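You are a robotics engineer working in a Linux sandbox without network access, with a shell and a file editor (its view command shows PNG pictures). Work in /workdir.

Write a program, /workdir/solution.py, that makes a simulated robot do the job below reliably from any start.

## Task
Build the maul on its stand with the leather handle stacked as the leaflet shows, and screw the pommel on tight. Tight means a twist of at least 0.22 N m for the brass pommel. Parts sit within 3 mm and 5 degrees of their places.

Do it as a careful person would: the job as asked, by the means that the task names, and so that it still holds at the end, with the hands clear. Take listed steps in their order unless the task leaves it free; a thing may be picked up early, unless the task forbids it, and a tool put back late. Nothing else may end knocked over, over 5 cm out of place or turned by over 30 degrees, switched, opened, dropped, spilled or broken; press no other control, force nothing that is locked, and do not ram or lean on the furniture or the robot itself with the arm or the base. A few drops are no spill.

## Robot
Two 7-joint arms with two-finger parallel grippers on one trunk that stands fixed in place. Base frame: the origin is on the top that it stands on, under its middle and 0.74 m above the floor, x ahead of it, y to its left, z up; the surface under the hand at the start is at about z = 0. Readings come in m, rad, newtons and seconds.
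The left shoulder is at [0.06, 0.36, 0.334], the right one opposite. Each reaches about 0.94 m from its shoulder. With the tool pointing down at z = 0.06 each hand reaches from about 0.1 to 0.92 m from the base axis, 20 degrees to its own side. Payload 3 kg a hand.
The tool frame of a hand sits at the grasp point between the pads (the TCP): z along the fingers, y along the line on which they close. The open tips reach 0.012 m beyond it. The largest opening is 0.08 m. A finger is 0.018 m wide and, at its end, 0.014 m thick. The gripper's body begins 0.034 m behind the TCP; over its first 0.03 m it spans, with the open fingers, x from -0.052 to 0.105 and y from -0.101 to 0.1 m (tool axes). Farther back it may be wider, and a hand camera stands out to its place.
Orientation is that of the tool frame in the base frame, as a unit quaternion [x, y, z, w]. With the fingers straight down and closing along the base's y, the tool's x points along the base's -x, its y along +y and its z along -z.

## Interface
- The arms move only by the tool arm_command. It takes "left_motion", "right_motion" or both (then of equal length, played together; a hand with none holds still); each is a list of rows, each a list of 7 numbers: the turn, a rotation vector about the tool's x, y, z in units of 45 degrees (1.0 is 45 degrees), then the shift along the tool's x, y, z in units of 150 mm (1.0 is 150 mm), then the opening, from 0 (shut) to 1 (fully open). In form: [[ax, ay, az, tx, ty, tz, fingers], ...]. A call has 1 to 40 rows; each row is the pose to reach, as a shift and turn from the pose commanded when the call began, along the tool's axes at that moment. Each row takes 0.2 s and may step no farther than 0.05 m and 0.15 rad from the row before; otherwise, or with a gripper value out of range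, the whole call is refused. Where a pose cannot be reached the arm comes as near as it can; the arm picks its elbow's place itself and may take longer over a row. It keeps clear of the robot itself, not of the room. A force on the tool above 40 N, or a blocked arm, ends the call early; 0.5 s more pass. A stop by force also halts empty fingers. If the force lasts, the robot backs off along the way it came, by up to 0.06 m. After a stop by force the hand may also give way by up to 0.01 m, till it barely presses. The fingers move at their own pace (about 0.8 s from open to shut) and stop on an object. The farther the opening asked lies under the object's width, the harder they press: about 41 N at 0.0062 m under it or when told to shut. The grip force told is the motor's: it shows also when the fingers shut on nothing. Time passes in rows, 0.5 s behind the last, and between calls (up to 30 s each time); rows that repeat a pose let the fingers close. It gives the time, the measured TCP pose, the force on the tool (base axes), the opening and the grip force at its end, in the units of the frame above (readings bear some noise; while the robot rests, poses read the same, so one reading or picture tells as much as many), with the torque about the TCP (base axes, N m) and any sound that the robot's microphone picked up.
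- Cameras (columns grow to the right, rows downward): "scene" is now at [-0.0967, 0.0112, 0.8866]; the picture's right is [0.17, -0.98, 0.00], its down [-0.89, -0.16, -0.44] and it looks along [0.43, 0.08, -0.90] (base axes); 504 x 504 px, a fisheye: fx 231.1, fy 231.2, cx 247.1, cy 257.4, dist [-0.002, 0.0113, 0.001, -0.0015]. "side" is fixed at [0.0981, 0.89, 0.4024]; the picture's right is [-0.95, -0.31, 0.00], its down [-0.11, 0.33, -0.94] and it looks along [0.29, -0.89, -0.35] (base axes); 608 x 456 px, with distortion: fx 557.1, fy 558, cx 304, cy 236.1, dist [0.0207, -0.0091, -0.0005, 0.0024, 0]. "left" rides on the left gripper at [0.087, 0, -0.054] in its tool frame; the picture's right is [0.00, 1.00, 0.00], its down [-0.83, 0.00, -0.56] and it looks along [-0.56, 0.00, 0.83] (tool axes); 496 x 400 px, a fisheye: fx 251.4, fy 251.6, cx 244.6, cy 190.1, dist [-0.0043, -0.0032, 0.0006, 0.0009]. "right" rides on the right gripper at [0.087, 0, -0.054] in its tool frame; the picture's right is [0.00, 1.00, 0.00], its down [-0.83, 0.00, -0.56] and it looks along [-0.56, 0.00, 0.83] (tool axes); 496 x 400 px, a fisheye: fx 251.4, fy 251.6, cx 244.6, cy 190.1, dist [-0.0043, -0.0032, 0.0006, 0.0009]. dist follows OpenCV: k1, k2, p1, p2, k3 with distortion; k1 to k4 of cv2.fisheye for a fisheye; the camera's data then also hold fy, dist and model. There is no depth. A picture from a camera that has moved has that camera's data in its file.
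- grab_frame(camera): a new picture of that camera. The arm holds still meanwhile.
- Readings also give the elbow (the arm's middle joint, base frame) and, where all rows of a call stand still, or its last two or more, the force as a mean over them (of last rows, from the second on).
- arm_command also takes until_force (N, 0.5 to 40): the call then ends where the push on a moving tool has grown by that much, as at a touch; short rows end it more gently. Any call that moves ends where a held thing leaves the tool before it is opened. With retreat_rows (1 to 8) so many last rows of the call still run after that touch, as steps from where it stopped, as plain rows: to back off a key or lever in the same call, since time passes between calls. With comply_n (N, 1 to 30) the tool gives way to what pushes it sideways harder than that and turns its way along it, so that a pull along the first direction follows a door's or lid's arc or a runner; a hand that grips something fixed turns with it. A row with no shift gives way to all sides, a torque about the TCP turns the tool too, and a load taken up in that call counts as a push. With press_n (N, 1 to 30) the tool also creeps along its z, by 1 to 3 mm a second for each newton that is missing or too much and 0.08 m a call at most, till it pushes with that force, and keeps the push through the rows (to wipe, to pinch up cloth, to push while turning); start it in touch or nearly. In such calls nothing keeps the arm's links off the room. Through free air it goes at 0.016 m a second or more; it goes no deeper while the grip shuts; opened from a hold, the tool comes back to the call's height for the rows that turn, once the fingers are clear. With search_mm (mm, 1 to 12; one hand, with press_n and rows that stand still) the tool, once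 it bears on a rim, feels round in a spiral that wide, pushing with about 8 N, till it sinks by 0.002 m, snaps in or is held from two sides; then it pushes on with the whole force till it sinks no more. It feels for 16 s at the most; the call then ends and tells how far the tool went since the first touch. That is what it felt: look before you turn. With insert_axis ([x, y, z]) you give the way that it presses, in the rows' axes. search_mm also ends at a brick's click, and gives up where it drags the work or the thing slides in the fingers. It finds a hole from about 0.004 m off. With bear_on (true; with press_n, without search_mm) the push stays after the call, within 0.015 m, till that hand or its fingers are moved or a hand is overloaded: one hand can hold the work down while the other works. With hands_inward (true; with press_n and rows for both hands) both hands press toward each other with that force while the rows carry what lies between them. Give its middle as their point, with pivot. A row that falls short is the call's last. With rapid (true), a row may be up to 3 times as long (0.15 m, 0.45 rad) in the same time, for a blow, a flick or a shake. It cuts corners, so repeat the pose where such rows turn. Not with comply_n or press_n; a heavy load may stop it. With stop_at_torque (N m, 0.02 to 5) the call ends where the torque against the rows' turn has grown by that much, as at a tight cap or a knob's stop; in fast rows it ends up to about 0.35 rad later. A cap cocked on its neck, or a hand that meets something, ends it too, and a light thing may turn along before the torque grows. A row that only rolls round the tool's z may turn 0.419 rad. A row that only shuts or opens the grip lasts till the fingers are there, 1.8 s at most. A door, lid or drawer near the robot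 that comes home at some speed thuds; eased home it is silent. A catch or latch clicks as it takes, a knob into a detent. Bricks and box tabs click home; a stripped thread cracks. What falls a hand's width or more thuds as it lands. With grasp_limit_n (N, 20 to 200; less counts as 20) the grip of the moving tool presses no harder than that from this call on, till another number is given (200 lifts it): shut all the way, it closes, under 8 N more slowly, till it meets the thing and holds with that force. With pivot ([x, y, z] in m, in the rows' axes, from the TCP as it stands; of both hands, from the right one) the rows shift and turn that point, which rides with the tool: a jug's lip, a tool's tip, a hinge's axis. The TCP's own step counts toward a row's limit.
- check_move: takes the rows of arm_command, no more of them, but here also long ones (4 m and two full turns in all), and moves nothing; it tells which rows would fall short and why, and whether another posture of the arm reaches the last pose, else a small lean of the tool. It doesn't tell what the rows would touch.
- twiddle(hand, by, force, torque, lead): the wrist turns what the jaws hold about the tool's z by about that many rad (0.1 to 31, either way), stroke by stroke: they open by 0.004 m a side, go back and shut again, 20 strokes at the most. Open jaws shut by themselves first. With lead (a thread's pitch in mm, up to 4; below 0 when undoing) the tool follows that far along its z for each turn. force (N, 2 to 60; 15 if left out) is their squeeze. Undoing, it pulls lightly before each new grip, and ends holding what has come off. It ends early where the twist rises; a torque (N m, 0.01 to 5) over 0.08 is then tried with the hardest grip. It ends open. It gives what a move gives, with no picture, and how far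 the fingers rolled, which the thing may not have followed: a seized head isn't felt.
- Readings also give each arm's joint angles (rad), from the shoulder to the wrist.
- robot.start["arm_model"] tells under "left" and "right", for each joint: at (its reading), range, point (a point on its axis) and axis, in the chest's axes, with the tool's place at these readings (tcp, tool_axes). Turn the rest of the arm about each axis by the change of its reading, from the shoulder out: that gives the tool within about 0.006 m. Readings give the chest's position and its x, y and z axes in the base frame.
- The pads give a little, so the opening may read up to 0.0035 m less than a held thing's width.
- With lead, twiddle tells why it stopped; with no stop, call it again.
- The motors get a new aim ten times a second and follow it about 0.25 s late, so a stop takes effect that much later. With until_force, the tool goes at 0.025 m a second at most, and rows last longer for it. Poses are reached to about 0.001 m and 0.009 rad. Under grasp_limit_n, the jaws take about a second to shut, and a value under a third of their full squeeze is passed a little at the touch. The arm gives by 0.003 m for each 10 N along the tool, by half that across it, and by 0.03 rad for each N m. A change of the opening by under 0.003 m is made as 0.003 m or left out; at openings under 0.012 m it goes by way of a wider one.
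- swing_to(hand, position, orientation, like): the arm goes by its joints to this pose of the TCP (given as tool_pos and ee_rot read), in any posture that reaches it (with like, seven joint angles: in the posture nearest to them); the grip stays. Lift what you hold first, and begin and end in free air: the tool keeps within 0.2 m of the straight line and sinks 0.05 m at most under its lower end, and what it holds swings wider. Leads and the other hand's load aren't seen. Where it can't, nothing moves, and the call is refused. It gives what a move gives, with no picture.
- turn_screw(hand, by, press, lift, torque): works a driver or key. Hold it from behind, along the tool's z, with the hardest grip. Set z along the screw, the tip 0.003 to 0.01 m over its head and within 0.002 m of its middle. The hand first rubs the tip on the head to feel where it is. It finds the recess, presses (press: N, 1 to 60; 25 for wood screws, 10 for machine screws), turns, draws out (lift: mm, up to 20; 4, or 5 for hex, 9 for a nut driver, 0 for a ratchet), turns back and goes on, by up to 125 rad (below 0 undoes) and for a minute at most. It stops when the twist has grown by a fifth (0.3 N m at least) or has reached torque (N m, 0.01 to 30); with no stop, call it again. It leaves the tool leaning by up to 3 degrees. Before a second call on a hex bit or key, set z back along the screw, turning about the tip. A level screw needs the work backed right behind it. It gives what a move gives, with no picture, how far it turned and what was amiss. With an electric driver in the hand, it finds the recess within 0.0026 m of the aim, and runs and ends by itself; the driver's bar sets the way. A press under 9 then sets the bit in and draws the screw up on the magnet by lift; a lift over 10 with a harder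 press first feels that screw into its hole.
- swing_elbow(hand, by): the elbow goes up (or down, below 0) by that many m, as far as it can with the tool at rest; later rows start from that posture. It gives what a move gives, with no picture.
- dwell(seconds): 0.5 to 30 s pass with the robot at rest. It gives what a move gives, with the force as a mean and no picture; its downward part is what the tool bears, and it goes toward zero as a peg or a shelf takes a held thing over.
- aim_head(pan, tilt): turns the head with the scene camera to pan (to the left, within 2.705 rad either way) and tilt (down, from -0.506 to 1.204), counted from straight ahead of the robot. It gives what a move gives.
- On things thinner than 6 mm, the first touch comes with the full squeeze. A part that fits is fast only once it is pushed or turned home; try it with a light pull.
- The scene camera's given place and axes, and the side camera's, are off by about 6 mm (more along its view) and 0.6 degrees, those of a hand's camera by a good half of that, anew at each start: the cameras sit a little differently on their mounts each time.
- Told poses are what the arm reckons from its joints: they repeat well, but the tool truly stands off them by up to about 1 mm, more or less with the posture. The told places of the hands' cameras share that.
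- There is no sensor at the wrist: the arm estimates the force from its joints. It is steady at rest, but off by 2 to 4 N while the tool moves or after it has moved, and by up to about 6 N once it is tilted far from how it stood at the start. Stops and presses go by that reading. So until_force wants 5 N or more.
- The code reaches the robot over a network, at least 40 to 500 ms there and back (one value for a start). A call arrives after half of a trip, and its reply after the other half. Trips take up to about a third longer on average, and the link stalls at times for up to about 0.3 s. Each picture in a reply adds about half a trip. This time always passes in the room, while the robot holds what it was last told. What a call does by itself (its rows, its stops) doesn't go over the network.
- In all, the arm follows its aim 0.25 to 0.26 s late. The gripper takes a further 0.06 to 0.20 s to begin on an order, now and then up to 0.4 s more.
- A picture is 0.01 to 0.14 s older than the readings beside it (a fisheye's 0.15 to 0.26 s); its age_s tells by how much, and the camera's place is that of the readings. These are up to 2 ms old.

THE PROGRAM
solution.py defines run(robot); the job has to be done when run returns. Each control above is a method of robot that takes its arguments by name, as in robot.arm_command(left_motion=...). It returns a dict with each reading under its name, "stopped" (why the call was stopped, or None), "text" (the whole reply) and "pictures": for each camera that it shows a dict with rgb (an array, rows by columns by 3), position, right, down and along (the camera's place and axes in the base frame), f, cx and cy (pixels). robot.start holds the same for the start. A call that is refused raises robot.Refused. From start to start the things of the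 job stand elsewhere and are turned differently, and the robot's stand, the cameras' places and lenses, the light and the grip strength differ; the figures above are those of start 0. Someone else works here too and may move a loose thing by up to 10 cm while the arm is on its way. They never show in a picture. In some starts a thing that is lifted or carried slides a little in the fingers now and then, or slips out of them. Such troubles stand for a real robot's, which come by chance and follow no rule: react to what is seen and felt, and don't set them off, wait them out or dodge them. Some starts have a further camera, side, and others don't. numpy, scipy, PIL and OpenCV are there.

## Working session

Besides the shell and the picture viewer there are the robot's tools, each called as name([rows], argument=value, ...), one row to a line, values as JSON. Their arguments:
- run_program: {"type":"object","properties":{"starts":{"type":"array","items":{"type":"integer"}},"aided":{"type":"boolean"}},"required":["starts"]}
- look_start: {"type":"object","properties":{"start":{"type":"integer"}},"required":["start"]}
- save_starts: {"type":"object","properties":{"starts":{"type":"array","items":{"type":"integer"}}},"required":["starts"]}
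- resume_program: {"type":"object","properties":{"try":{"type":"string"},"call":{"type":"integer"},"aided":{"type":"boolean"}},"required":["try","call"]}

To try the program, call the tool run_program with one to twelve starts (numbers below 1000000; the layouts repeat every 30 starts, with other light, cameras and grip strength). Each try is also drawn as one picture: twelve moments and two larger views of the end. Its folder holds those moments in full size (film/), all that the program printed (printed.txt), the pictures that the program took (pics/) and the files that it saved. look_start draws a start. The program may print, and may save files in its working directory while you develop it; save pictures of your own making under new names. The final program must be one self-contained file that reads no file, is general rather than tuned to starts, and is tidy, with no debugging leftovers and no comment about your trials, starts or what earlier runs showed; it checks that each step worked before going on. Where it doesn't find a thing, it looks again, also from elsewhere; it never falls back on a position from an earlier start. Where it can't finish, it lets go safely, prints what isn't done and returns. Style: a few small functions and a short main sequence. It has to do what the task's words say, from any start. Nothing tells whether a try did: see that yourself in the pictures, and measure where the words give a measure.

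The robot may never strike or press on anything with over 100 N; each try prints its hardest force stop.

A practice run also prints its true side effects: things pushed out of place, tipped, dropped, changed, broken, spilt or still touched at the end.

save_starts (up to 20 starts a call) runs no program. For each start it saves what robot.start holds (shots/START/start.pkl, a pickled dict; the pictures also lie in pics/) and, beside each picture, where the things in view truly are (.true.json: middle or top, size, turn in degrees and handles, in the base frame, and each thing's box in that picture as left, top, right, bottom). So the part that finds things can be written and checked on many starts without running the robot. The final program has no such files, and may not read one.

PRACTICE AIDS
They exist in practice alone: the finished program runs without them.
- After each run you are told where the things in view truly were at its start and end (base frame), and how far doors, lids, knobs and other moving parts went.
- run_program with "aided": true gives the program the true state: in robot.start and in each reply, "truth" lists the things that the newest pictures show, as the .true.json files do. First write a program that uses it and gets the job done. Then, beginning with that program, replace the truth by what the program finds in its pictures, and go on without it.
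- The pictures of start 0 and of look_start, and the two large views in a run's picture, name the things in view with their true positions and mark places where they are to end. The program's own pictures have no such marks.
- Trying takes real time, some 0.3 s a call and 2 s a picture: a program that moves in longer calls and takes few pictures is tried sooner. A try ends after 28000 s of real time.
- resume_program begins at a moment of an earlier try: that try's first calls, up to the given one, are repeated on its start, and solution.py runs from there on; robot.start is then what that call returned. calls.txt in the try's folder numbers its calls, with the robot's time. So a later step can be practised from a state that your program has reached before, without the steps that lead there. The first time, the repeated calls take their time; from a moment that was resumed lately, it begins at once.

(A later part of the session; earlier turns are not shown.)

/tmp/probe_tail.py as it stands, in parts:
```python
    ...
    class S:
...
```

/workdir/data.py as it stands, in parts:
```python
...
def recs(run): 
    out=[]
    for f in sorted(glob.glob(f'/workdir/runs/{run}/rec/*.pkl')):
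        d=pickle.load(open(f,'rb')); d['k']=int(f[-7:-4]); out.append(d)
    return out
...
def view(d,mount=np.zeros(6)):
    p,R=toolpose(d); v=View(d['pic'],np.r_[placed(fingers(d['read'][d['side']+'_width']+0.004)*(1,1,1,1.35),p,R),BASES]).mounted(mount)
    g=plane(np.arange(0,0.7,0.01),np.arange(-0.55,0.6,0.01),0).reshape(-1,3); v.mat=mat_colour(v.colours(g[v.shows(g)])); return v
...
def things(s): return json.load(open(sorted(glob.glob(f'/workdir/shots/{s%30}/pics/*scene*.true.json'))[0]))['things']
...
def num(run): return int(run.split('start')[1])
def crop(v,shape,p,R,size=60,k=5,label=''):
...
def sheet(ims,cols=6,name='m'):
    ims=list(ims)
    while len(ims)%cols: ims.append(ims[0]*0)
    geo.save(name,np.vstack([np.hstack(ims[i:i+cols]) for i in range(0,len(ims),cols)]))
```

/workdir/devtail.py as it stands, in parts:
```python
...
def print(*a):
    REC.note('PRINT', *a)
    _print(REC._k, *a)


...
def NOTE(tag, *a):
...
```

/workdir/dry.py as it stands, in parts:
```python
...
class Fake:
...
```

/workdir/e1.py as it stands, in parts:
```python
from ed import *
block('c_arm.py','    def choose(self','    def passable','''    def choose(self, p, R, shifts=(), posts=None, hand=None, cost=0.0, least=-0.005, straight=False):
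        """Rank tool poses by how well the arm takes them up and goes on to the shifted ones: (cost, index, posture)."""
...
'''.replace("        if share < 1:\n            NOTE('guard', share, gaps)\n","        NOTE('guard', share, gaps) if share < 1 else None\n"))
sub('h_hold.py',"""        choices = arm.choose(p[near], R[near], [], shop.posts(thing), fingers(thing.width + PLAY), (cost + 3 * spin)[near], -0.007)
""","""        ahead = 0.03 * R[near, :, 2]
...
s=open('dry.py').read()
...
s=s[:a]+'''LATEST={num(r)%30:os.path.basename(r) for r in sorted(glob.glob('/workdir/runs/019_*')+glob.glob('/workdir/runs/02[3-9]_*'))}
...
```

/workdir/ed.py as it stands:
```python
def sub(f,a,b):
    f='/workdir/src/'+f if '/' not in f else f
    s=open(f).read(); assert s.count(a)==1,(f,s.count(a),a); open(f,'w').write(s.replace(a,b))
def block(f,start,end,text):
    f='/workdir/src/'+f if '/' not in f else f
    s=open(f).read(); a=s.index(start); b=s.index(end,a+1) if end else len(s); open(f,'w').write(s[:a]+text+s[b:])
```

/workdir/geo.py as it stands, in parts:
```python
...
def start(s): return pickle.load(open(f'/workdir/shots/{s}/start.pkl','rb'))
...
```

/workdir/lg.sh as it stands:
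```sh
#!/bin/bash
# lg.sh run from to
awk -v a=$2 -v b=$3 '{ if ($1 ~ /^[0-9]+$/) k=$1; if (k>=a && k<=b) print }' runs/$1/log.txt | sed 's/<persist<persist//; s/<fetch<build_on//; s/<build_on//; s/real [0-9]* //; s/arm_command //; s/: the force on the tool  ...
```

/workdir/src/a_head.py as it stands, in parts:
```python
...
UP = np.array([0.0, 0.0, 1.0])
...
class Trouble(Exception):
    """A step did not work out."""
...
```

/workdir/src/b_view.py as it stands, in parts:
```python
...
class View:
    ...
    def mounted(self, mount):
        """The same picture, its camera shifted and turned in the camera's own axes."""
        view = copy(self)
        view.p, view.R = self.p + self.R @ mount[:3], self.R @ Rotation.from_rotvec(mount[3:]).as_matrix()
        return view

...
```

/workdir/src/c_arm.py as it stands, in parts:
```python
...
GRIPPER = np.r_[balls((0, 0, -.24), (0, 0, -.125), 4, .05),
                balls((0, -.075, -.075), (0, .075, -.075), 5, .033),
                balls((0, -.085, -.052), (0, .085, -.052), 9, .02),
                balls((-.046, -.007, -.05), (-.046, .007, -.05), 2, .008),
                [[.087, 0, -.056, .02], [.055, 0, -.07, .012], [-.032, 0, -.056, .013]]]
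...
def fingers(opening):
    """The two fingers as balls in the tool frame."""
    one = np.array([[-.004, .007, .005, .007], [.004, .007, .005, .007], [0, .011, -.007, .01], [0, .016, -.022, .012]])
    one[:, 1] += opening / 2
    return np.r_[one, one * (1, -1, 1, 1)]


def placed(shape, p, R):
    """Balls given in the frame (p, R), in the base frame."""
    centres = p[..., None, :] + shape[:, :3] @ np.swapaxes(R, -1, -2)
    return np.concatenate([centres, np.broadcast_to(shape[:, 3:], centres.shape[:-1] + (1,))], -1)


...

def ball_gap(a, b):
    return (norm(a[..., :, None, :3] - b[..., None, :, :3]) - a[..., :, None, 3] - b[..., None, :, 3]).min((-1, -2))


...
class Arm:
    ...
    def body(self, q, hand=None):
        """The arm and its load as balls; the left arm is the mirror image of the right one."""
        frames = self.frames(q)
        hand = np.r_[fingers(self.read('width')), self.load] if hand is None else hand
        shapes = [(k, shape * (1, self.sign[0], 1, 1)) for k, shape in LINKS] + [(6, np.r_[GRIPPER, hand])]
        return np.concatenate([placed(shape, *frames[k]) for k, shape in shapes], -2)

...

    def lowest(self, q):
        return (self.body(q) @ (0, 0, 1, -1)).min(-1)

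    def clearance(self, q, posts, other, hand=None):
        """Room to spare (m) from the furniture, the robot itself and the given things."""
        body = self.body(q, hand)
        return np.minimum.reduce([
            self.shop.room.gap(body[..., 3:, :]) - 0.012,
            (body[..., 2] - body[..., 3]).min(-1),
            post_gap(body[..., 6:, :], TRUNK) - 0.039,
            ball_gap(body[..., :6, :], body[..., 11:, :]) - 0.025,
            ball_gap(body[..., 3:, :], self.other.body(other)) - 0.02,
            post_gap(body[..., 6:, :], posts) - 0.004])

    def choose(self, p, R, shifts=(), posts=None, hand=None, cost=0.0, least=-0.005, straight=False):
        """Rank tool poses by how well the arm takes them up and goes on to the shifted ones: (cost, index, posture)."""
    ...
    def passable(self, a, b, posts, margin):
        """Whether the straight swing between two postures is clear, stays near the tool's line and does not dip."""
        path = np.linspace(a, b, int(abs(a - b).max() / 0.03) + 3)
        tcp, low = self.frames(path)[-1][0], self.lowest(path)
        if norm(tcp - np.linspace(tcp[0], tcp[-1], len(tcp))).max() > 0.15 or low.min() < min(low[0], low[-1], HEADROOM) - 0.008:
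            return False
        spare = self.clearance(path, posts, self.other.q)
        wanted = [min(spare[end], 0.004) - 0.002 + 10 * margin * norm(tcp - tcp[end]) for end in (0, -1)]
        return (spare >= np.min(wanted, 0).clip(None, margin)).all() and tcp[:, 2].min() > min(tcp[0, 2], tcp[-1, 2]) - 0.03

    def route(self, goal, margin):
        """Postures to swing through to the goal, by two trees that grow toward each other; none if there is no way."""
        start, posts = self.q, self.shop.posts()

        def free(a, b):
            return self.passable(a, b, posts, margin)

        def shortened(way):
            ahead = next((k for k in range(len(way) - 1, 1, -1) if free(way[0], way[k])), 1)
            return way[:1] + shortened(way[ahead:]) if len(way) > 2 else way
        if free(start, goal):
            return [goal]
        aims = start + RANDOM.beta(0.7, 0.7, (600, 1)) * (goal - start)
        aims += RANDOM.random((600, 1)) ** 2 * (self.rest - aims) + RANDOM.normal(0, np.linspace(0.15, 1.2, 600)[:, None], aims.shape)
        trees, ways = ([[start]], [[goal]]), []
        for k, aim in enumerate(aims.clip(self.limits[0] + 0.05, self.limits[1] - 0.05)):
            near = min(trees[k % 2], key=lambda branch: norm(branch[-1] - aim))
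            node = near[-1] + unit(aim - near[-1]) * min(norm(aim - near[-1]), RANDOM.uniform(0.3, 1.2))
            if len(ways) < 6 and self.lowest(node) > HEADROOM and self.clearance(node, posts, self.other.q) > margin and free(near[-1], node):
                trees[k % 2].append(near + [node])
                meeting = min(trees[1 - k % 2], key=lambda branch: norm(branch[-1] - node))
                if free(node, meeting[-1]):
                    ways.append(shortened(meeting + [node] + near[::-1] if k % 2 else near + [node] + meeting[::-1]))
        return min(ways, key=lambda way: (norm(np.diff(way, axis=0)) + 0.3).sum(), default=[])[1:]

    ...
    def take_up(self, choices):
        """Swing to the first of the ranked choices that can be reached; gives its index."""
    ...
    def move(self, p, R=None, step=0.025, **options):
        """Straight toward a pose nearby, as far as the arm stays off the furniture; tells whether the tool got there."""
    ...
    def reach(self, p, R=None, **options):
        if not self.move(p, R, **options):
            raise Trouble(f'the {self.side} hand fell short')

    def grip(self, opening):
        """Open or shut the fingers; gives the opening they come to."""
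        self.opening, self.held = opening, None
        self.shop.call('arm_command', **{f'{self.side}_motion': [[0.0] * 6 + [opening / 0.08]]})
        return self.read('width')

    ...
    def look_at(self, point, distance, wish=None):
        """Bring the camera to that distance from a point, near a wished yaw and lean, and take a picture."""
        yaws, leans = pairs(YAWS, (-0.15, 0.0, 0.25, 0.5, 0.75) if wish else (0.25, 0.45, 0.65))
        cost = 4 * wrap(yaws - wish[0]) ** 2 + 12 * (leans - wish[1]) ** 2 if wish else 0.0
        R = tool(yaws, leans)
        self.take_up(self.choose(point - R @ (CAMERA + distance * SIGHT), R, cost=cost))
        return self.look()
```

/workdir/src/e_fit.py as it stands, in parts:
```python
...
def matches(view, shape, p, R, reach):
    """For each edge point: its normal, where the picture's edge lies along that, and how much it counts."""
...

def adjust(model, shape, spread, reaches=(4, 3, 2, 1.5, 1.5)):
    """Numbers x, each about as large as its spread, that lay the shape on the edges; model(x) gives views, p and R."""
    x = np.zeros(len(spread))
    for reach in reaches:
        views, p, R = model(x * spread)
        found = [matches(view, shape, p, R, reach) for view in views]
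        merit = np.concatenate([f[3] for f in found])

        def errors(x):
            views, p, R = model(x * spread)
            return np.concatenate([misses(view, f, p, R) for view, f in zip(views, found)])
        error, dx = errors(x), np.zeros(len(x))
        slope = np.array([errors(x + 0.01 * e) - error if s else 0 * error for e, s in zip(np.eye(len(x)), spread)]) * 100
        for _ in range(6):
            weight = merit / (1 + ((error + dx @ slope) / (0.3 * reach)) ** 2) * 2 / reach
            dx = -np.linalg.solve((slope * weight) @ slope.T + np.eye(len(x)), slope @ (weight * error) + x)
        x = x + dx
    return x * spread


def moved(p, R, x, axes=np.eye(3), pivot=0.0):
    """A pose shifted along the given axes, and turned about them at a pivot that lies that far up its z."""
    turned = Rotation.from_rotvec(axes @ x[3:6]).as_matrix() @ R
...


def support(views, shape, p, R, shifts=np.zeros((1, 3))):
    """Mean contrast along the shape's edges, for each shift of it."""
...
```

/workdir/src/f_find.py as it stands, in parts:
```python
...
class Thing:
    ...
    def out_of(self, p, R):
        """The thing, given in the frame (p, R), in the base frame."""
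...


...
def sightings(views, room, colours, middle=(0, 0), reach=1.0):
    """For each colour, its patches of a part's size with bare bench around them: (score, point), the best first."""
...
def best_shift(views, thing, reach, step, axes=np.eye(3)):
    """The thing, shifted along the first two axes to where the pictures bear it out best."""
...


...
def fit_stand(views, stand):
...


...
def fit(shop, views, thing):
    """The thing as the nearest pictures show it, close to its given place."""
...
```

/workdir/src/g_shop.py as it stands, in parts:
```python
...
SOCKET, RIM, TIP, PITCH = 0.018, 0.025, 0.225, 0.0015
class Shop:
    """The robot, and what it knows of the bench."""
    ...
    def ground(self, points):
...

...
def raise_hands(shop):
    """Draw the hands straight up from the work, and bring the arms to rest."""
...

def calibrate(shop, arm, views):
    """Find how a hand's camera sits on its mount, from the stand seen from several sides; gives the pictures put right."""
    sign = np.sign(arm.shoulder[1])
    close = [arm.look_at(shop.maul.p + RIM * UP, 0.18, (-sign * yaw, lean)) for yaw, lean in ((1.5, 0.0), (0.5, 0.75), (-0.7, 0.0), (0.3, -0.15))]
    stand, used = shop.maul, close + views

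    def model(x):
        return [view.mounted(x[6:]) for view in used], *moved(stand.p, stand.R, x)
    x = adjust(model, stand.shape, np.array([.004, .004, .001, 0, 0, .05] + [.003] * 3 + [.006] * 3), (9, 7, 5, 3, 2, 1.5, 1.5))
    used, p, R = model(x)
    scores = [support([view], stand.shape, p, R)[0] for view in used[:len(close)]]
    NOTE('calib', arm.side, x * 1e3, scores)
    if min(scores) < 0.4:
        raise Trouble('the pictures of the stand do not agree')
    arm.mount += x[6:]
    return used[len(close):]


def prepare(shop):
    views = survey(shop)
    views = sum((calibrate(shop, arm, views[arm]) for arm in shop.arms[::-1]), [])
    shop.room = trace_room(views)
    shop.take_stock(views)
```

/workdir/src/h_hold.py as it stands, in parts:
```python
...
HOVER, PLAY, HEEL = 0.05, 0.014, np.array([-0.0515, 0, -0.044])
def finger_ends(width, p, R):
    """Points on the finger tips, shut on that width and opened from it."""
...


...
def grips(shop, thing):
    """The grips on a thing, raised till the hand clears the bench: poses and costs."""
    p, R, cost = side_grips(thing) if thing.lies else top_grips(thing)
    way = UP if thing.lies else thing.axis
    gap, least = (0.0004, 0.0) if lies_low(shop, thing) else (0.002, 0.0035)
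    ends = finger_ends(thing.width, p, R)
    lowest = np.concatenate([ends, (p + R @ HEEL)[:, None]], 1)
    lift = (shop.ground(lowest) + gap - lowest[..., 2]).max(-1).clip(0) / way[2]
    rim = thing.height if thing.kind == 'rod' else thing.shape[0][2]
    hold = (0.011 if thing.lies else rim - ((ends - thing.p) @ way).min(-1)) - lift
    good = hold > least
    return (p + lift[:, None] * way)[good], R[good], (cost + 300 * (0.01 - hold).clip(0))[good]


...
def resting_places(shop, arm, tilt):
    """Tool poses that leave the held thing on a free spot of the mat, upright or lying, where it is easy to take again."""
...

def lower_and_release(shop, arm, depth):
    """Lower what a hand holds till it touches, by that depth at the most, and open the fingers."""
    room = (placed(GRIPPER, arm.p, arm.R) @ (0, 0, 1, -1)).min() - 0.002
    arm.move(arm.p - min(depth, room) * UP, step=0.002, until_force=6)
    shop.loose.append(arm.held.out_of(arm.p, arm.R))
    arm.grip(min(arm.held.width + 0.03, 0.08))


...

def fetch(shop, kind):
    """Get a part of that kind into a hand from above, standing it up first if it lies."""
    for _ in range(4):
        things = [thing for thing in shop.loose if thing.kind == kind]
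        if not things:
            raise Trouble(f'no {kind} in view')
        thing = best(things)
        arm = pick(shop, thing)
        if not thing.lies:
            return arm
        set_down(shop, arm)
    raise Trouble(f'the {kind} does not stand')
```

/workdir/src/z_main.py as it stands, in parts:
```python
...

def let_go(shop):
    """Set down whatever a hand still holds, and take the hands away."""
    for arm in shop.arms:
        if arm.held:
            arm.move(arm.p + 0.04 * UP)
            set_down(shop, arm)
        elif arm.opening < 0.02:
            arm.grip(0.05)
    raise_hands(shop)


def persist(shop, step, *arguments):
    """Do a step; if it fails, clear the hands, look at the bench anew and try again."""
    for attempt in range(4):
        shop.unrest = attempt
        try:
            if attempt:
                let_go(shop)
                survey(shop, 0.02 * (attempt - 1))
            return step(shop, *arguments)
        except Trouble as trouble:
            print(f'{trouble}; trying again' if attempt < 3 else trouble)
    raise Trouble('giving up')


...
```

```bash
cd /workdir && cat > e_tmp.py <<'EOF'
from ed import *
block('h_hold.py','def lower_and_release(','def fetch(','''def release(arm, depth):
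    """Lower what a hand holds till it touches, by that depth at the most, and open the fingers."""
    arm.move(arm.p - min(depth, lowest(placed(GRIPPER, arm.p, arm.R)) - 0.002) * UP, step=0.002, until_force=6)
    arm.grip(min(arm.held.width + 0.03, 0.08))


def set_down(shop, arm):
    """Leave what a hand holds on a free spot of the mat: upright, but lying if it is a rod that is not held by its shaft."""
    held = arm.held
    spots, R, cost = resting_places(shop, arm, np.radians(95) * (held.taken_by != 'shaft'))
    lift = np.maximum(0.002 - finger_ends(held.width, spots, R)[..., 2].min(-1), 0.004 - lowest(placed(GRIPPER, spots, R))).clip(0)
    p, away = spots + lift[:, None] * UP, 0.03 * UP - 0.05 * R[..., 2]
    k = arm.take_up(arm.choose(p + 0.06 * UP, R, [-0.06 * UP, away - 0.06 * UP], hand=fingers(held.width + PLAY), cost=cost))
    arm.reach(p[k] + 0.02 * UP, R[k])
    release(arm, 0.028)
    shop.loose.append(held.out_of(spots[k], R[k]))
    arm.move(arm.p + away[k], step=0.015)


''')
sub('c_arm.py','''def ball_gap(a, b):''','''def lowest(body):
    return (body[..., 2] - body[..., 3]).min(-1)


def ball_gap(a, b):''')
sub('c_arm.py','''    def lowest(self, q):
        return (self.body(q) @ (0, 0, 1, -1)).min(-1)

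''','')
sub('c_arm.py','''            (body[..., 2] - body[..., 3]).min(-1),
''','''            lowest(body),
''')
sub('c_arm.py','self.lowest(path)','lowest(self.body(path))')
sub('c_arm.py','self.lowest(node)','lowest(self.body(node))')
sub('h_hold.py','''    lowest = np.concatenate([ends, (p + R @ HEEL)[:, None]], 1)
    lift = (shop.ground(lowest) + gap - lowest[..., 2]).max(-1).clip(0) / way[2]''','''    corners = np.concatenate([ends, (p + R @ HEEL)[:, None]], 1)
    lift = (shop.ground(corners) + gap - corners[..., 2]).max(-1).clip(0) / way[2]''')
block('z_main.py','def let_go(','def persist(','''def let_go(shop):
    """Set down whatever a hand still holds, right below it if there is no way to a free spot, and take the hands away."""
    for arm in shop.arms:
        try:
            if arm.held:
                arm.move(arm.p + 0.04 * UP)
                set_down(shop, arm)
        except Trouble as trouble:
            print(trouble)
        if arm.held:
            release(arm, arm.p[2])
        elif arm.opening < 0.02:
            arm.grip(0.05)
    raise_hands(shop)


''')
EOF
python e_tmp.py; grep -n "lowest" src/*.py | cut -c1-150; grep -h "calib" runs/02[4-9]_*/log.txt | grep NOTE | cut -c1-200; ./lg.sh 029_start78 0 64 200 | grep -v "swing_to\|PIC"
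```

```text
src/c_arm.py:46:def lowest(body):
src/c_arm.py:173:            lowest(body),
src/c_arm.py:204:        tcp, low = self.frames(path)[-1][0], lowest(self.body(path))
src/c_arm.py:229:            if len(ways) < 6 and lowest(self.body(node)) > HEADROOM and self.clearance(node, posts, self.other.q) > margin and free(n
src/h_hold.py:173:    arm.move(arm.p - min(depth, lowest(placed(GRIPPER, arm.p, arm.R)) - 0.002) * UP, step=0.002, until_force=6)
src/h_hold.py:181:    lift = np.maximum(0.002 - finger_ends(held.width, spots, R)[..., 2].min(-1), 0.004 - lowest(placed(GRIPPER, spots, R))).clip(0)
   NOTE 23 calib right [ 5.507  1.861 -1.3    0.     0.    -9.372  0.711  3.758  0.706 -3.092 -4.664  4.011] [0.684 0.782 0.705 0.71 ]
   NOTE 32 calib left [ 5.285  2.209 -0.502  0.     0.    -5.915 -2.47  -0.961  5.557  0.561  0.684 -5.449] [0.666 0.755 0.68  0.698]
   NOTE 22 calib right [ -1.357   2.157  -0.812   0.      0.    -12.105   0.742   2.117  -1.374   4.055   1.663  -7.047] [0.707 0.756 0.714 0.701]
   NOTE 31 calib left [ -1.808   2.21   -0.078   0.      0.    -17.204   2.14    2.908   4.313  -1.426   9.982   2.403] [0.73  0.762 0.745 0.749]
   NOTE 22 calib right [ -2.297   0.46   -0.157   0.      0.    -24.135   4.501   0.467   5.225  11.724  -4.113   8.584] [0.694 0.482 0.718 0.728]
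   NOTE 31 calib left [ -2.49    0.579  -0.372   0.      0.    -19.246  -2.332   1.839  -2.358  -1.312   3.396   1.857] [0.722 0.788 0.728 0.733]
   NOTE 22 calib right [ -1.692   6.358  -1.798   0.      0.    -32.013   5.953   1.299  -2.669   1.836  -2.754   2.616] [0.66  0.75  0.686 0.701]
   NOTE 31 calib left [ -1.851   7.362   0.412   0.      0.    -27.501  -0.12   -1.158  -7.353  -4.535   2.226   2.7  ] [0.711 0.801 0.734 0.727]
   NOTE 22 calib right [-0.286 -2.876 -0.555  0.     0.    -1.501 -1.074 -0.529 -2.089  0.513 -6.499  2.005] [0.715 0.764 0.736 0.767]
   NOTE 31 calib left [-0.103 -3.168  0.803  0.     0.     3.301 -0.646  0.902 -4.888 -4.471  7.893 -6.562] [0.65  0.732 0.706 0.701]
   NOTE 22 calib right [ -2.503  -1.848  -1.135   0.      0.    -27.177  -2.432  -0.223  -3.722   6.139   1.144  -5.334] [0.715 0.8   0.74  0.761]
   NOTE 31 calib left [ -2.029  -1.112   0.213   0.      0.    -24.754   1.959  -0.051  -0.676   4.542   7.026   2.438] [0.711 0.64  0.717 0.73 ]
   NOTE 22 calib right [ 1.392  5.289 -0.742  0.     0.     3.273 -0.659  3.764 -6.228  1.026  6.01  -1.252] [0.744 0.772 0.728 0.75 ]
   NOTE 31 calib left [ 0.694  4.348  0.768  0.     0.     8.091  2.734  0.503  0.183  2.693  1.457 -2.431] [0.741 0.792 0.759 0.758]
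   NOTE 22 calib right [-1.021 -1.309 -1.08   0.     0.     7.592  0.562 -0.765 -0.27  -1.036 -4.083 -6.591] [0.744 0.783 0.751 0.765]
   NOTE 31 calib left [-1.019 -2.081 -0.146  0.     0.    16.867 -2.941  1.987  3.076 -0.496  2.91  -8.071] [0.72  0.77  0.73  0.736]
   NOTE 22 calib right [ 0.253 -2.823 -1.032  0.     0.    -6.104 -0.939  0.088 -1.707  0.688 -7.055  0.71 ] [0.705 0.764 0.73  0.766]
   NOTE 31 calib left [-0.304 -2.591  0.396  0.     0.    -0.174 -0.906  1.052 -4.665 -3.717 10.836 -5.498] [0.651 0.736 0.704 0.715]
   NOTE 22 calib right [ 1.863  4.981 -1.1    0.     0.    -4.325 -0.706  3.244 -5.847 -1.432  7.271 -2.981] [0.738 0.76  0.727 0.747]
   NOTE 31 calib left [ 0.845  3.719  0.083  0.     0.    -3.314  1.983 -0.823  0.89  -2.4    3.824  0.064] [0.743 0.796 0.761 0.572]
   NOTE 22 calib right [ 0.406  3.422 -0.761  0.     0.     2.698  2.967  2.445 -1.839  5.746 -1.548  2.027] [0.711 0.74  0.723 0.739]
   NOTE 31 calib left [ 0.963  3.277  0.427  0.     0.     1.603  0.116  3.445  4.066 -1.488 -3.069 -2.992] [0.703 0.746 0.726 0.714]
   NOTE 22 calib right [-0.032  1.633 -1.316  0.     0.    -9.759 -0.056  0.344 -4.187  6.286 -1.103 -3.462] [0.696 0.743 0.715 0.732]
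   NOTE 31 calib left [ 0.094  0.326  0.247  0.     0.    -9.141 -1.725  0.226 -0.535  0.273  4.386 -3.183] [0.717 0.77  0.745 0.75 ]
   NOTE 22 calib right [-3.878  4.54  -0.783  0.     0.    35.54   3.526  1.47  -6.019  6.674  0.496  0.048] [0.701 0.791 0.726 0.737]
   NOTE 31 calib left [-5.178  2.715  0.332  0.     0.    35.886  2.375  3.697 -5.554 -1.42  -2.643  2.214] [0.666 0.762 0.676 0.699]
   NOTE 22 calib right [ 0.519  0.248 -0.53   0.     0.    -9.676  0.358 -0.326 -9.814  0.608 -5.574 -5.404] [0.741 0.808 0.774 0.776]
   NOTE 31 calib left [ 1.328  0.794  0.346  0.     0.    -9.56  -1.977  2.238  6.229  4.032 -1.886 -2.331] [0.699 0.753 0.706 0.717]
   NOTE 22 calib right [  3.382   1.067  -1.16    0.      0.    -10.228  -0.593   0.686  -0.339  -6.986  -0.789  -3.746] [0.663 0.752 0.677 0.695]
   NOTE 31 calib left [ 3.537  1.134 -0.479  0.     0.    -6.925  3.76   3.134 -1.187 -4.81   1.414  1.491] [0.657 0.736 0.657 0.672]
   NOTE 23 calib right [ -7.221   5.464  -0.07    0.      0.    -30.047   6.007   3.353  -7.98   16.461   0.429   9.908] [0.744 0.734 0.749 0.762]
   NOTE 32 calib left [ -7.177   3.936  -0.749   0.      0.    -17.625  -1.409   0.895  -7.318   6.045   5.165  -7.312] [0.738 0.774 0.75  0.76 ]
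   NOTE 22 calib right [-2.29   2.616 -1.152  0.     0.    36.071  1.241  1.776 -5.811  4.162 -3.698 -2.628] [0.711 0.738 0.724 0.746]
   NOTE 31 calib left [-1.869  1.611  0.497  0.     0.    39.438 -1.47  -4.661 -3.835  0.338 -2.493 -2.408] [0.758 0.781 0.77  0.781]
   NOTE 22 calib right [-0.908  3.226 -1.022  0.     0.    -6.264  4.506  0.484  0.955  2.958 -0.361  1.063] [0.707 0.773 0.721 0.74 ]
   NOTE 31 calib left [-0.541  2.319 -0.068  0.     0.    -0.19  -1.047 -0.809 -1.023  1.167  8.418 -5.559] [0.701 0.761 0.712 0.72 ]
   NOTE 22 calib right [ -1.782   2.36   -0.624   0.      0.    -12.432  -0.607   0.892  -4.717   9.405   2.975   5.14 ] [0.654 0.695 0.684 0.703]
   NOTE 31 calib left [-1.151  2.261  0.153  0.     0.    -5.389  1.049  2.515  0.376 -0.099  5.237 -2.357] [0.689 0.725 0.715 0.715]
   NOTE 22 calib right [ 1.612  2.099 -1.223  0.     0.    -7.453  2.142  1.115  2.271 -0.645 -1.663  0.309] [0.722 0.756 0.734 0.766]
   NOTE 31 calib left [ 0.76   2.56  -0.046  0.     0.    -1.43   1.061 -0.491  6.703  1.604  0.989  2.212] [0.694 0.748 0.729 0.747]
   NOTE 22 calib right [ -1.781   0.85   -1.075   0.      0.    -28.794   3.776   0.697   7.279   8.006  -0.636   0.427] [0.723 0.786 0.738 0.754]
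   NOTE 31 calib left [ -2.535   0.557   0.319   0.      0.    -24.857   1.397   0.127  -4.133   7.491  -5.647  -2.436] [0.638 0.714 0.654 0.673]
   NOTE 22 calib right [-1.105 -7.043 -1.668  0.     0.     4.926 -4.843 -0.819  3.788  3.661 -3.223  0.566] [0.703 0.764 0.709 0.727]
   NOTE 31 calib left [-0.378 -6.08  -0.012  0.     0.     9.91  -1.988  0.936  7.018 -1.139  1.855 -9.774] [0.687 0.753 0.696 0.716]
   NOTE 22 calib right [-1.66   1.229 -1.211  0.     0.    -3.031 -0.467 -1.975  1.399 -1.792  4.468 -2.576] [0.704 0.772 0.726 0.736]
   NOTE 31 calib left [-1.577  0.063 -0.164  0.     0.     0.422 -3.84  -2.56   1.717 -1.558  6.005 -3.814] [0.733 0.787 0.745 0.755]
   NOTE 22 calib right [ -0.091   1.709  -2.194   0.      0.    -23.028   5.231   1.957  -1.546  12.179  -7.496   7.151] [0.725 0.757 0.726 0.754]
   NOTE 31 calib left [ -1.252   2.462  -0.033   0.      0.    -12.212  -0.406   0.084  -2.541   5.555   5.415  -2.302] [0.7   0.755 0.732 0.728]
   NOTE 22 calib right [ -0.526   2.563  -0.963   0.      0.    -21.357   3.047  -0.028  -6.247   5.955  -0.57    3.562] [0.706 0.787 0.727 0.748]
   NOTE 31 calib left [ -0.497   3.      0.017   0.      0.    -14.01   -0.435   1.663   1.14    8.25    4.079  -2.605] [0.689 0.753 0.69  0.697]
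   NOTE 22 calib right [-1.851  1.613 -0.409  0.     0.     2.272  4.175  4.854 -3.449  9.964  1.517  9.593] [0.705 0.775 0.715 0.734]
   NOTE 31 calib left [-2.878  0.767 -0.613  0.     0.     4.882  0.278 -1.667 -1.56   2.547  0.825  1.593] [0.735 0.807 0.75  0.75 ]
   NOTE 22 calib right [  4.818   0.982  -1.134   0.      0.    -13.195  -1.752   3.377   7.247   1.906   5.655   8.37 ] [0.736 0.732 0.747 0.743]
   NOTE 34 calib left [  4.331   1.187   0.216   0.      0.    -10.453   2.232  -0.793   1.371   1.292   4.358   2.71 ] [0.707 0.738 0.727 0.732]
   NOTE 22 calib right [-6.368 -0.394  0.045  0.     0.     2.612 -0.226  1.347 -1.426 17.447  7.304  2.379] [0.737 0.416 0.755 0.762]
   NOTE 31 calib left [-5.079 -0.439  0.834  0.     0.     1.27   1.952  0.925  0.854 -0.605  5.023 -0.605] [0.731 0.787 0.745 0.755]
   NOTE 22 calib right [ -0.528   1.363  -0.436   0.      0.    -11.88    0.35    1.791  -7.458   3.009  -8.261  -1.275] [0.712 0.781 0.721 0.743]
   NOTE 31 calib left [ 0.224  2.402  0.205  0.     0.    -6.78  -2.185  1.838  0.042  4.741  2.277  4.222] [0.71  0.771 0.736 0.743]
   NOTE 23 calib right [ 2.455 -4.384 -1.174  0.     0.    -9.087 -3.922  0.794  2.746  0.716 -4.124  0.583] [0.711 0.769 0.726 0.733]
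   NOTE 32 calib left [ 1.066 -3.869  0.745  0.     0.    -1.114 -4.486 -0.61  -4.451  1.348  8.209 -3.266] [0.694 0.773 0.725 0.72 ]
   NOTE 22 calib right [  -7.862    4.471   -0.623    0.       0.    -107.574    2.152   -3.484   -9.341    0.421    3.068    1.04 ] [0.639 0.73  0.667 0.691]
   NOTE 31 calib left [ 1.504 -1.779 -0.499  0.     0.    -5.114  0.069 -0.632 -1.142 -0.139 -4.193  0.877] [0.181 0.24  0.183 0.215]
   NOTE 68 calib right [-1.33   1.315 -0.616  0.     0.    -6.668 -0.122 -0.981  0.141 -4.942  1.714 -3.653] [0.639 0.739 0.667 0.687]
   NOTE 77 calib left [ -1.919   0.934   0.127   0.      0.    -13.523  -0.232   7.979   2.752   4.054   4.858   4.969] [0.688 0.771 0.711 0.719]
   NOTE 22 calib right [  1.841   2.746  -0.81    0.      0.    -11.458   0.675   0.441  -4.364  -3.395   1.724   2.312] [0.722 0.749 0.728 0.756]
   NOTE 31 calib left [ 0.73   2.348 -0.207  0.     0.    -6.561 -0.435 -0.249 -3.144 -2.223  2.882 -2.669] [0.641 0.703 0.672 0.688]
STEP 0 prepare
   NOTE 22 calib right [  -7.862    4.471   -0.623    0.       0.    -107.574    2.152   -3.484   -9.341    0.421    3.068    1.04 ] [0.639 0.73  0.667 0.691]
   NOTE 31 calib left [ 1.504 -1.779 -0.499  0.     0.    -5.114  0.069 -0.632 -1.142 -0.139 -4.193  0.877] [0.181 0.24  0.183 0.215]
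PRINT the pictures of the stand do not agree; trying again
32 t=60.8 left move<raise_hands<let_go [0.3296, 0.0643, 0.285] w 0.0801 F [-0.6, 0.2, -1.5] q    
```

```bash
cd /workdir && cat data.py dev.py rec.py && ls runs | tr '\n' ' '
```

```text
from dev import *
BASES=np.concatenate([balls((.06,.36,.0),(.06,.36,.34),6,.085),balls((.06,-.36,.0),(.06,-.36,.34),6,.085),balls((-.04,0,0),(-.04,0,.4),8,.06)])
def recs(run): 
    out=[]
    for f in sorted(glob.glob(f'/workdir/runs/{run}/rec/*.pkl')):
        d=pickle.load(open(f,'rb')); d['k']=int(f[-7:-4]); out.append(d)
    return out
def toolpose(d): return np.array(d['read'][d['side']+'_tool_pos']),Rotation.from_quat(d['read'][d['side']+'_ee_rot']).as_matrix()
def view(d,mount=np.zeros(6)):
    p,R=toolpose(d); v=View(d['pic'],np.r_[placed(fingers(d['read'][d['side']+'_width']+0.004)*(1,1,1,1.35),p,R),BASES]).mounted(mount)
    g=plane(np.arange(0,0.7,0.01),np.arange(-0.55,0.6,0.01),0).reshape(-1,3); v.mat=mat_colour(v.colours(g[v.shows(g)])); return v
def roomof(run): return find_room(View(geo.start(num(run)%30)['pictures']['scene']))
def things(s): return json.load(open(sorted(glob.glob(f'/workdir/shots/{s%30}/pics/*scene*.true.json'))[0]))['things']
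RUNS=[os.path.basename(r) for r in sorted(glob.glob('/workdir/runs/01[01]_*'))]
def num(run): return int(run.split('start')[1])
def crop(v,shape,p,R,size=60,k=5,label=''):
    pts,n=contour(v,shape,p,R); uv=v.project(p+pts@R.T); 
    if len(uv): c=(uv.min(0)+uv.max(0))/2; size=max(np.ptp(uv,axis=0).max()*0.65,20)
    else: c=v.project(p); size=40
    k=150/size; M=np.array([[-k,0,150+k*c[0]],[0,-k,150+k*c[1]]])
    im=cv2.warpAffine(v.picture['rgb'],M,(300,300),flags=cv2.INTER_CUBIC)
    for u in uv: cv2.circle(im,tuple(((M@[*u,1])*16).astype(int).tolist()),14,(255,0,255),-1,cv2.LINE_AA,4)
    for i,l in enumerate(label.split('\n')): cv2.putText(im,l,(3,13+14*i),0,0.42,(255,255,0),1)
    return im
def sheet(ims,cols=6,name='m'):
    ims=list(ims)
    while len(ims)%cols: ims.append(ims[0]*0)
    geo.save(name,np.vstack([np.hstack(ims[i:i+cols]) for i in range(0,len(ims),cols)]))
import glob,time,sys,os,pickle,json
def NOTE(*a): pass
for _f in sorted(glob.glob('/workdir/src/[a-z]_*.py')): exec(compile(open(_f).read(),_f,'exec'))
import geo
np.set_printoptions(precision=4,suppress=True,linewidth=200)
import time,sys,os,pickle
import numpy as np
class Rec:
    """dev wrapper: limits calls and real time, logs calls, stores pictures with readings and truth"""
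    def __init__(s, robot, calls=600, seconds=900):
        s._r, s._n, s._t0, s._t = robot, calls, time.time(), time.time()+seconds
        s.start, s.Refused, s.last, s._k = robot.start, robot.Refused, dict(robot.start), 0
        s.things=robot.start.get('truth',[])
        s._log=open('log.txt','w'); s._all=open('all.pkl','wb'); os.makedirs('rec',exist_ok=True)
    def note(s,*a): print(*a,file=s._log,flush=True)
    def __getattr__(s, name):
        def f(**kw):
            s._n -= 1; s._k+=1
            if s._n < 0 or time.time() > s._t: raise SystemExit('guard')
            fr=sys._getframe(1); names=[]
            while fr and fr.f_code.co_name!='run': names.append(fr.f_code.co_name); fr=fr.f_back
            tag='<'.join(n for n in names if n not in('call','<listcomp>','<lambda>','<genexpr>'))
            t=time.time()
            try: r=getattr(s._r, name)(**kw)
            except s.Refused as e:
                s.note(s._k,name,tag,'REFUSED',e,np.round(kw.get('like',0),3).tolist(),np.round(kw.get('position',0),3).tolist()); s._k-=1; raise
            s.last.update({k:v for k,v in r.items() if k!='pictures'})
            if 'truth' in r: s.things=r['truth']
            pickle.dump((s._k,name,tag,kw,{k:v for k,v in r.items() if k not in('pictures','truth')}),s._all); s._all.flush()
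            side=kw.get('hand') or kw.get('camera') or ('left' if 'left_motion' in kw else 'right')
            if name=='grab_frame':
                pickle.dump(dict(pic=r['pictures'][side],tag=tag,side=side,read={k:v for k,v in s.last.items() if k not in('pictures','text')}),open('rec/%03d.pkl'%s._k,'wb'))
                s.note(s._k,'PIC',side,tag)
            else:
                ex=[l for l in r['text'].split('\n') if not l.startswith(('left_','right_','chest','head pan','time:','left joints','right joints'))]
                g=lambda k:r.get(side+'_'+k)
                s.note(s._k,'t=%s'%r.get('time'),'real %.0f'%(time.time()-s._t0),name,side,tag,g('tool_pos'),'w',g('width'),'F',g('contact_force'),'q',g('joint angles') if name=='swing_to' else '',('OFF',np.round(kw['like'],2).tolist()) if 'like' in kw and abs(np.subtract(kw['like'],g('joint angles'))).max()>0.15 else '',{k:v for k,v in kw.items() if 'motion' not in k and k not in('hand','position','like','orientation')} or '',' | '.join(ex)[:400])
            return r
        return f
003_start16 004_start0 005_start0 006_start0 007_start0 008_start0 009_start0 010_start0 010_start16 010_start3 011_start10 011_start14 011_start17 011_start19 011_start21 011_start23 011_start24 011_start25 011_start26 011_start5 011_start6 011_start8 012_start17 013_start0 014_start0 015_start0 016_start0 017_start0 018_start0 019_start0 019_start1 019_start16 019_start2 019_start21 019_start3 019_start4 019_start5 020_start3 020_start33 020_start63 020_start93 021_start0 022_start0 023_start10 023_start14 023_start17 023_start19 023_start23 023_start24 023_start5 023_start8 024_start36 024_start37 024_start39 024_start41 024_start42 024_start43 024_start45 024_start48 025_start42 025_start45 025_start50 025_start52 025_start55 025_start57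 025_start58 025_start59 026_start38 026_start46 026_start47 026_start51 026_start54 026_start56 026_start88 026_start89 028_start46 029_start106 029_start107 029_start49 029_start68 029_start76 029_start77 029_start78 029_start84 030_start49 
```

```bash
cd /workdir && cat > e_tmp.py <<'EOF'
from ed import *
block('e_fit.py','def adjust(','        merit = np.concatenate','''def adjust(model, shape, spread, reaches, first=None):
    """Numbers x, each about as large as its spread, that lay the shape on the edges; model(x) gives views, p and R."""
    x = np.zeros(len(spread))
    for reach in reaches:
        views, p, R = model(x * spread)
        found, first = first or [matches(view, shape, p, R, reach) for view in views], None
''')
block('g_shop.py','def calibrate(','def prepare(','''def agree_on(stand, views):
    """The shift and turn of their camera on its mount that make pictures agree on the stand."""
    def model(x):
        return [view.mounted(x[6:]) for view in views], *moved(stand.p, stand.R, x)
    alone = [fit_stand([view], best_shift([view], stand, 0.018, 0.0012)) for view in views]
    first = [matches(view, stand.shape, one.p, stand.R, 3) for view, one in zip(views, alone)]
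    x = adjust(model, stand.shape, np.array([.006, .006, .001, 0, 0, .08] + [.003] * 3 + [.006] * 3), (6, 4, 3, 2, 1.5, 1.5), first)
    return x[6:], replace(stand, **dict(zip('pR', model(x)[1:])))


def calibrate(shop, arm, views):
    """Find how a hand's camera sits on its mount, from the stand seen from several sides; gives the pictures put right."""
    sign = np.sign(arm.shoulder[1])
    close = [arm.look_at(shop.maul.p + RIM * UP, 0.18, (-sign * yaw, lean)) for yaw, lean in ((1.5, 0.0), (0.5, 0.75), (-0.7, 0.0), (0.3, -0.15))]
    mount, stand = agree_on(shop.maul, close + views)
    scores = [support([view.mounted(mount)], stand.shape, stand.p, stand.R)[0] for view in close]
    NOTE('calib', arm.side, mount * 1e3, stand, scores)
    if min(scores) < 0.4:
        raise Trouble('the pictures of the stand do not agree')
    arm.mount += mount
    return [view.mounted(mount) for view in views]


''')
EOF
python e_tmp.py; cat > caltest.py <<'EOF'
from data import *
import dry
def old(stand,used):
    def model(x): return [v.mounted(x[6:]) for v in used], *moved(stand.p, stand.R, x)
    x = adjust(model, stand.shape, np.array([.004, .004, .001, 0, 0, .05] + [.003] * 3 + [.006] * 3), (9, 7, 5, 3, 2, 1.5, 1.5))
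    _,p,R=model(x); return x[6:],replace(stand,p=p,R=R)
runs=[os.path.basename(r) for r in sorted(glob.glob('/workdir/runs/02[34569]_*'))]
for run in runs[int(sys.argv[1])::2]:
    D=recs(run)[:14]; V=[view(d) for d in D]
    f=dry.Fake(geo.start(num(run)%30)); S=f.shop=Shop(f)
    st=sightings(V[:6],S.room,['blue'])['blue']; stand=fit(S,V[:6],replace(S.maul,p=st[0][1]))
    T=[t for t in things(num(run)) if 'stand' in t['name']][0]
    for side in('right','left'):
        used=[v for v,d in list(zip(V,D))[6:] if d['side']==side]+[v for v,d in list(zip(V,D))[:6] if d['side']==side]
        out=[]
        for fn in (old,agree_on):
            t0=time.time(); m,s=fn(stand,used); sc=np.array([support([v.mounted(m)],s.shape,s.p,s.R)[0] for v in used])
            out.append((m,s,sc,time.time()-t0))
        d=abs(out[0][0]-out[1][0]); 
        e=[((o[1].p-T['centre'])*1e3)[:2].round(1) for o in out]
        flag='*' if d[:3].max()>.001 or d[3:].max()>.003 else ' '
        print(run,side[0],flag,'min old %.2f new %.2f'%(out[0][2][:4].min(),out[1][2][:4].min()),'mean %.3f %.3f'%(out[0][2].mean(),out[1][2].mean()),e[0],e[1],(out[1][0]*1e3).round(1) if flag=='*' else '',flush=True)
EOF
(python caltest.py 0 > /tmp/c0.txt 2>&1 &  python caltest.py 1 > /tmp/c1.txt 2>&1; wait); cat /tmp/c0.txt /tmp/c1.txt | sort | cut -c5-
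```

```text
start10 l   min old 0.73 new 0.73 mean 0.747 0.747 [0.7 0.3] [0.7 0.3] 
start10 r   min old 0.69 new 0.69 mean 0.700 0.700 [0.2 0.8] [0.2 0.8] 
start14 l   min old 0.71 new 0.71 mean 0.520 0.520 [ 0.8 -1.4] [ 0.8 -1.4] 
start14 r   min old 0.71 new 0.71 mean 0.746 0.746 [ 0.3 -0.2] [ 0.3 -0.2] 
start17 l   min old 0.70 new 0.70 mean 0.575 0.575 [-0.3 -0.8] [-0.3 -0.8] 
start17 r   min old 0.69 new 0.69 mean 0.722 0.722 [-0.9  0.9] [-0.9  0.9] 
start19 l   min old 0.70 new 0.70 mean 0.709 0.709 [-0.3 -0.5] [-0.3 -0.5] 
start19 r   min old 0.66 new 0.66 mean 0.678 0.678 [-0.1  0.5] [-0.1  0.5] 
start23 l   min old 0.68 new 0.68 mean 0.601 0.601 [-0.7  0.8] [-0.7  0.8] 
start23 r   min old 0.70 new 0.70 mean 0.731 0.731 [0.2 0.1] [0.2 0.1] 
start24 l   min old 0.66 new 0.66 mean 0.639 0.639 [ 1.  -0.7] [ 1.  -0.7] 
start24 r   min old 0.71 new 0.71 mean 0.718 0.718 [-0.6 -0.5] [-0.6 -0.5] 
start5 l   min old 0.72 new 0.72 mean 0.729 0.729 [0.1 0.9] [0.1 0.9] 
start5 r   min old 0.73 new 0.73 mean 0.729 0.729 [-1.3  0.1] [-1.3  0.1] 
start8 l   min old 0.74 new 0.74 mean 0.614 0.614 [ 0.1 -0.2] [ 0.1 -0.2] 
start8 r   min old 0.72 new 0.72 mean 0.717 0.717 [-1.2  0.3] [-1.2  0.3] 
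start36 l   min old 0.67 new 0.67 mean 0.552 0.552 [-0.5  1.2] [-0.5  1.2] 
start36 r   min old 0.68 new 0.68 mean 0.706 0.706 [-0.2  0.9] [-0.2  0.9] 
start37 l   min old 0.73 new 0.73 mean 0.533 0.533 [-0.6 -0.4] [-0.6 -0.4] 
start37 r   min old 0.70 new 0.70 mean 0.711 0.711 [-0.1 -0.4] [-0.1 -0.4] 
start39 l   min old 0.72 new 0.72 mean 0.598 0.598 [-0.8  0.6] [-0.8  0.6] 
start39 r   min old 0.48 new 0.48 mean 0.681 0.681 [-0.6  0.5] [-0.6  0.5] 
start41 l   min old 0.71 new 0.71 mean 0.626 0.626 [0.1 0.8] [0.1 0.8] 
start41 r   min old 0.66 new 0.66 mean 0.698 0.698 [ 0.2 -0.2] [ 0.2 -0.2] 
start42 l   min old 0.65 new 0.65 mean 0.493 0.493 [ 0.8 -1.3] [ 0.8 -1.3] 
start42 r   min old 0.71 new 0.71 mean 0.744 0.744 [ 0.6 -1. ] [ 0.6 -1. ] 
start43 l   min old 0.64 new 0.64 mean 0.501 0.500 [-0.1  0.4] [-0.1  0.4] 
start43 r   min old 0.72 new 0.72 mean 0.701 0.701 [-0.6 -0.3] [-0.6 -0.3] 
start45 l   min old 0.74 new 0.74 mean 0.646 0.646 [-0.  -0.8] [-0.  -0.8] 
start45 r   min old 0.73 new 0.73 mean 0.745 0.745 [0.7 0.1] [0.7 0.1] 
start48 l   min old 0.72 new 0.72 mean 0.728 0.728 [-0.4 -0.3] [-0.4 -0.3] 
start48 r   min old 0.74 new 0.74 mean 0.757 0.757 [-0.4  0.5] [-0.4  0.5] 
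start42 l   min old 0.65 new 0.65 mean 0.495 0.495 [ 0.7 -0.7] [ 0.7 -0.7] 
start42 r   min old 0.70 new 0.71 mean 0.740 0.740 [ 1.2 -0.9] [ 1.2 -0.9] 
start45 l   min old 0.57 new 0.57 mean 0.623 0.623 [-0.3 -1. ] [-0.3 -1. ] 
start45 r   min old 0.73 new 0.73 mean 0.743 0.743 [0.7 0.3] [0.7 0.3] 
start50 l   min old 0.70 new 0.70 mean 0.514 0.514 [-0.  -0.1] [-0.  -0.1] 
start50 r   min old 0.71 new 0.71 mean 0.717 0.717 [-0.6  0. ] [-0.6  0. ] 
start52 l   min old 0.72 new 0.72 mean 0.737 0.737 [ 0.4 -0.9] [ 0.4 -0.9] 
start52 r   min old 0.70 new 0.70 mean 0.701 0.701 [0.3 0.4] [0.3 0.4] 
start55 l   min old 0.67 new 0.67 mean 0.586 0.586 [-1.1 -0.3] [-1.1 -0.3] 
start55 r   min old 0.70 new 0.70 mean 0.711 0.711 [0.3 1.5] [0.3 1.5] 
start57 l   min old 0.70 new 0.70 mean 0.605 0.605 [-0.3  0.4] [-0.3  0.4] 
start57 r   min old 0.74 new 0.74 mean 0.783 0.783 [-1.1 -0.2] [-1.1 -0.2] 
start58 l   min old 0.66 new 0.66 mean 0.653 0.653 [-0.4 -0.3] [-0.4 -0.3] 
start58 r   min old 0.66 new 0.66 mean 0.683 0.683 [-0.6 -0.3] [-0.6 -0.3] 
start59 l   min old 0.74 new 0.74 mean 0.738 0.738 [-0.2 -1.1] [-0.2 -1.1] 
start59 r   min old 0.73 new 0.73 mean 0.743 0.743 [-0.3  0.5] [-0.3  0.5] 
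start38 l   min old 0.76 new 0.76 mean 0.621 0.621 [ 0.3 -0.2] [ 0.3 -0.2] 
start38 r   min old 0.71 new 0.71 mean 0.710 0.710 [-0.1  0.8] [-0.1  0.8] 
start46 l   min old 0.70 new 0.70 mean 0.691 0.691 [-0.3 -0.5] [-0.3 -0.5] 
start46 r   min old 0.71 new 0.71 mean 0.719 0.719 [-0.7  0.4] [-0.7  0.4] 
start47 l   min old 0.69 new 0.69 mean 0.683 0.683 [-0.2 -0.3] [-0.2 -0.3] 
start47 r   min old 0.65 new 0.65 mean 0.675 0.675 [-0.8 -0.2] [-0.8 -0.2] 
start51 l   min old 0.69 new 0.69 mean 0.610 0.610 [-0.7  0.4] [-0.7  0.4] 
start51 r   min old 0.72 new 0.72 mean 0.730 0.730 [ 0.1 -0.1] [ 0.1 -0.1] 
start54 l   min old 0.64 new 0.64 mean 0.555 0.555 [-0.2 -1.1] [-0.2 -1.1] 
start54 r   min old 0.72 new 0.72 mean 0.734 0.734 [ 0.6 -0.8] [ 0.6 -0.8] 
start56 l   min old 0.69 new 0.69 mean 0.552 0.552 [0.4 0.7] [0.4 0.7] 
start56 r   min old 0.70 new 0.70 mean 0.718 0.718 [-0.3 -0.3] [-0.4 -0.3] 
start88 l   min old 0.73 new 0.73 mean 0.736 0.736 [-0.5 -0.9] [-0.5 -0.9] 
start88 r   min old 0.70 new 0.70 mean 0.725 0.725 [-0.6  0.3] [-0.6  0.3] 
start89 l   min old 0.70 new 0.70 mean 0.595 0.595 [-0.9  0.2] [-0.9  0.2] 
start89 r   min old 0.72 new 0.72 mean 0.718 0.718 [ 0.3 -0.6] [ 0.3 -0.6] 
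start106 l   min old 0.69 new 0.69 mean 0.687 0.687 [-0.2  0.3] [-0.2  0.3] 
start106 r   min old 0.71 new 0.71 mean 0.730 0.730 [-0.2 -0.2] [-0.2 -0.2] 
start107 l   min old 0.74 new 0.74 mean 0.544 0.544 [-0.9 -1. ] [-0.9 -1. ] 
start107 r   min old 0.70 new 0.70 mean 0.734 0.734 [ 0.1 -0.1] [ 0.1 -0.1] 
start49 l   min old 0.71 new 0.71 mean 0.705 0.705 [ 0.1 -0.9] [ 0.1 -0.9] 
start49 r   min old 0.73 new 0.73 mean 0.739 0.739 [ 0.6 -1.1] [ 0.6 -1.1] 
start68 l   min old 0.73 new 0.73 mean 0.536 0.536 [0.5 0.3] [0.5 0.3] 
start68 r   min old 0.42 new 0.42 mean 0.684 0.684 [-0.8  0.3] [-0.8  0.3] 
start76 l   min old 0.71 new 0.71 mean 0.689 0.689 [0.1 0.9] [0.1 0.9] 
start76 r   min old 0.71 new 0.71 mean 0.720 0.720 [-0.7 -0.1] [-0.7 -0.1] 
start77 l   min old 0.69 new 0.69 mean 0.607 0.607 [-0.7 -0.4] [-0.7 -0.4] 
start77 r   min old 0.71 new 0.71 mean 0.714 0.714 [ 0.6 -0.9] [ 0.6 -0.9] 
start78 l   min old 0.69 new 0.69 mean 0.701 0.701 [-0.6  0.5] [-0.6  0.5] 
start78 r * min old 0.14 new 0.64 mean 0.224 0.665 [-12.6   4.3] [-0.1  0.9] [ 2.2 -3.5 -9.3  0.5  3.   1.1]
start84 l   min old 0.64 new 0.64 mean 0.648 0.648 [-0.8 -0.8] [-0.8 -0.8] 
start84 r   min old 0.72 new 0.72 mean 0.727 0.727 [ 0.3 -0.4] [ 0.3 -0.4] 
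```

```bash
cd /workdir && cat > t.py <<'EOF'
from data import *
import dry
ims=[]
for run,side in (('029_start68','right'),('024_start39','right'),('025_start45','left'),('024_start42','left')):
    D=recs(run)[:14]; V=[view(d) for d in D]
    f=dry.Fake(geo.start(num(run)%30)); S=f.shop=Shop(f)
    st=sightings(V[:6],S.room,['blue'])['blue']; stand=fit(S,V[:6],replace(S.maul,p=st[0][1]))
    used=[v for v,d in list(zip(V,D))[6:] if d['side']==side]+[v for v,d in list(zip(V,D))[:6] if d['side']==side]
    m,s=agree_on(stand,used)
    for v in used: ims.append(crop(v.mounted(m),s.shape,s.p,s.R,label='%s %.2f'%(run[4:],support([v.mounted(m)],s.shape,s.p,s.R)[0])))
sheet(ims,7)
EOF
python t.py
```

```text
(no output)
```

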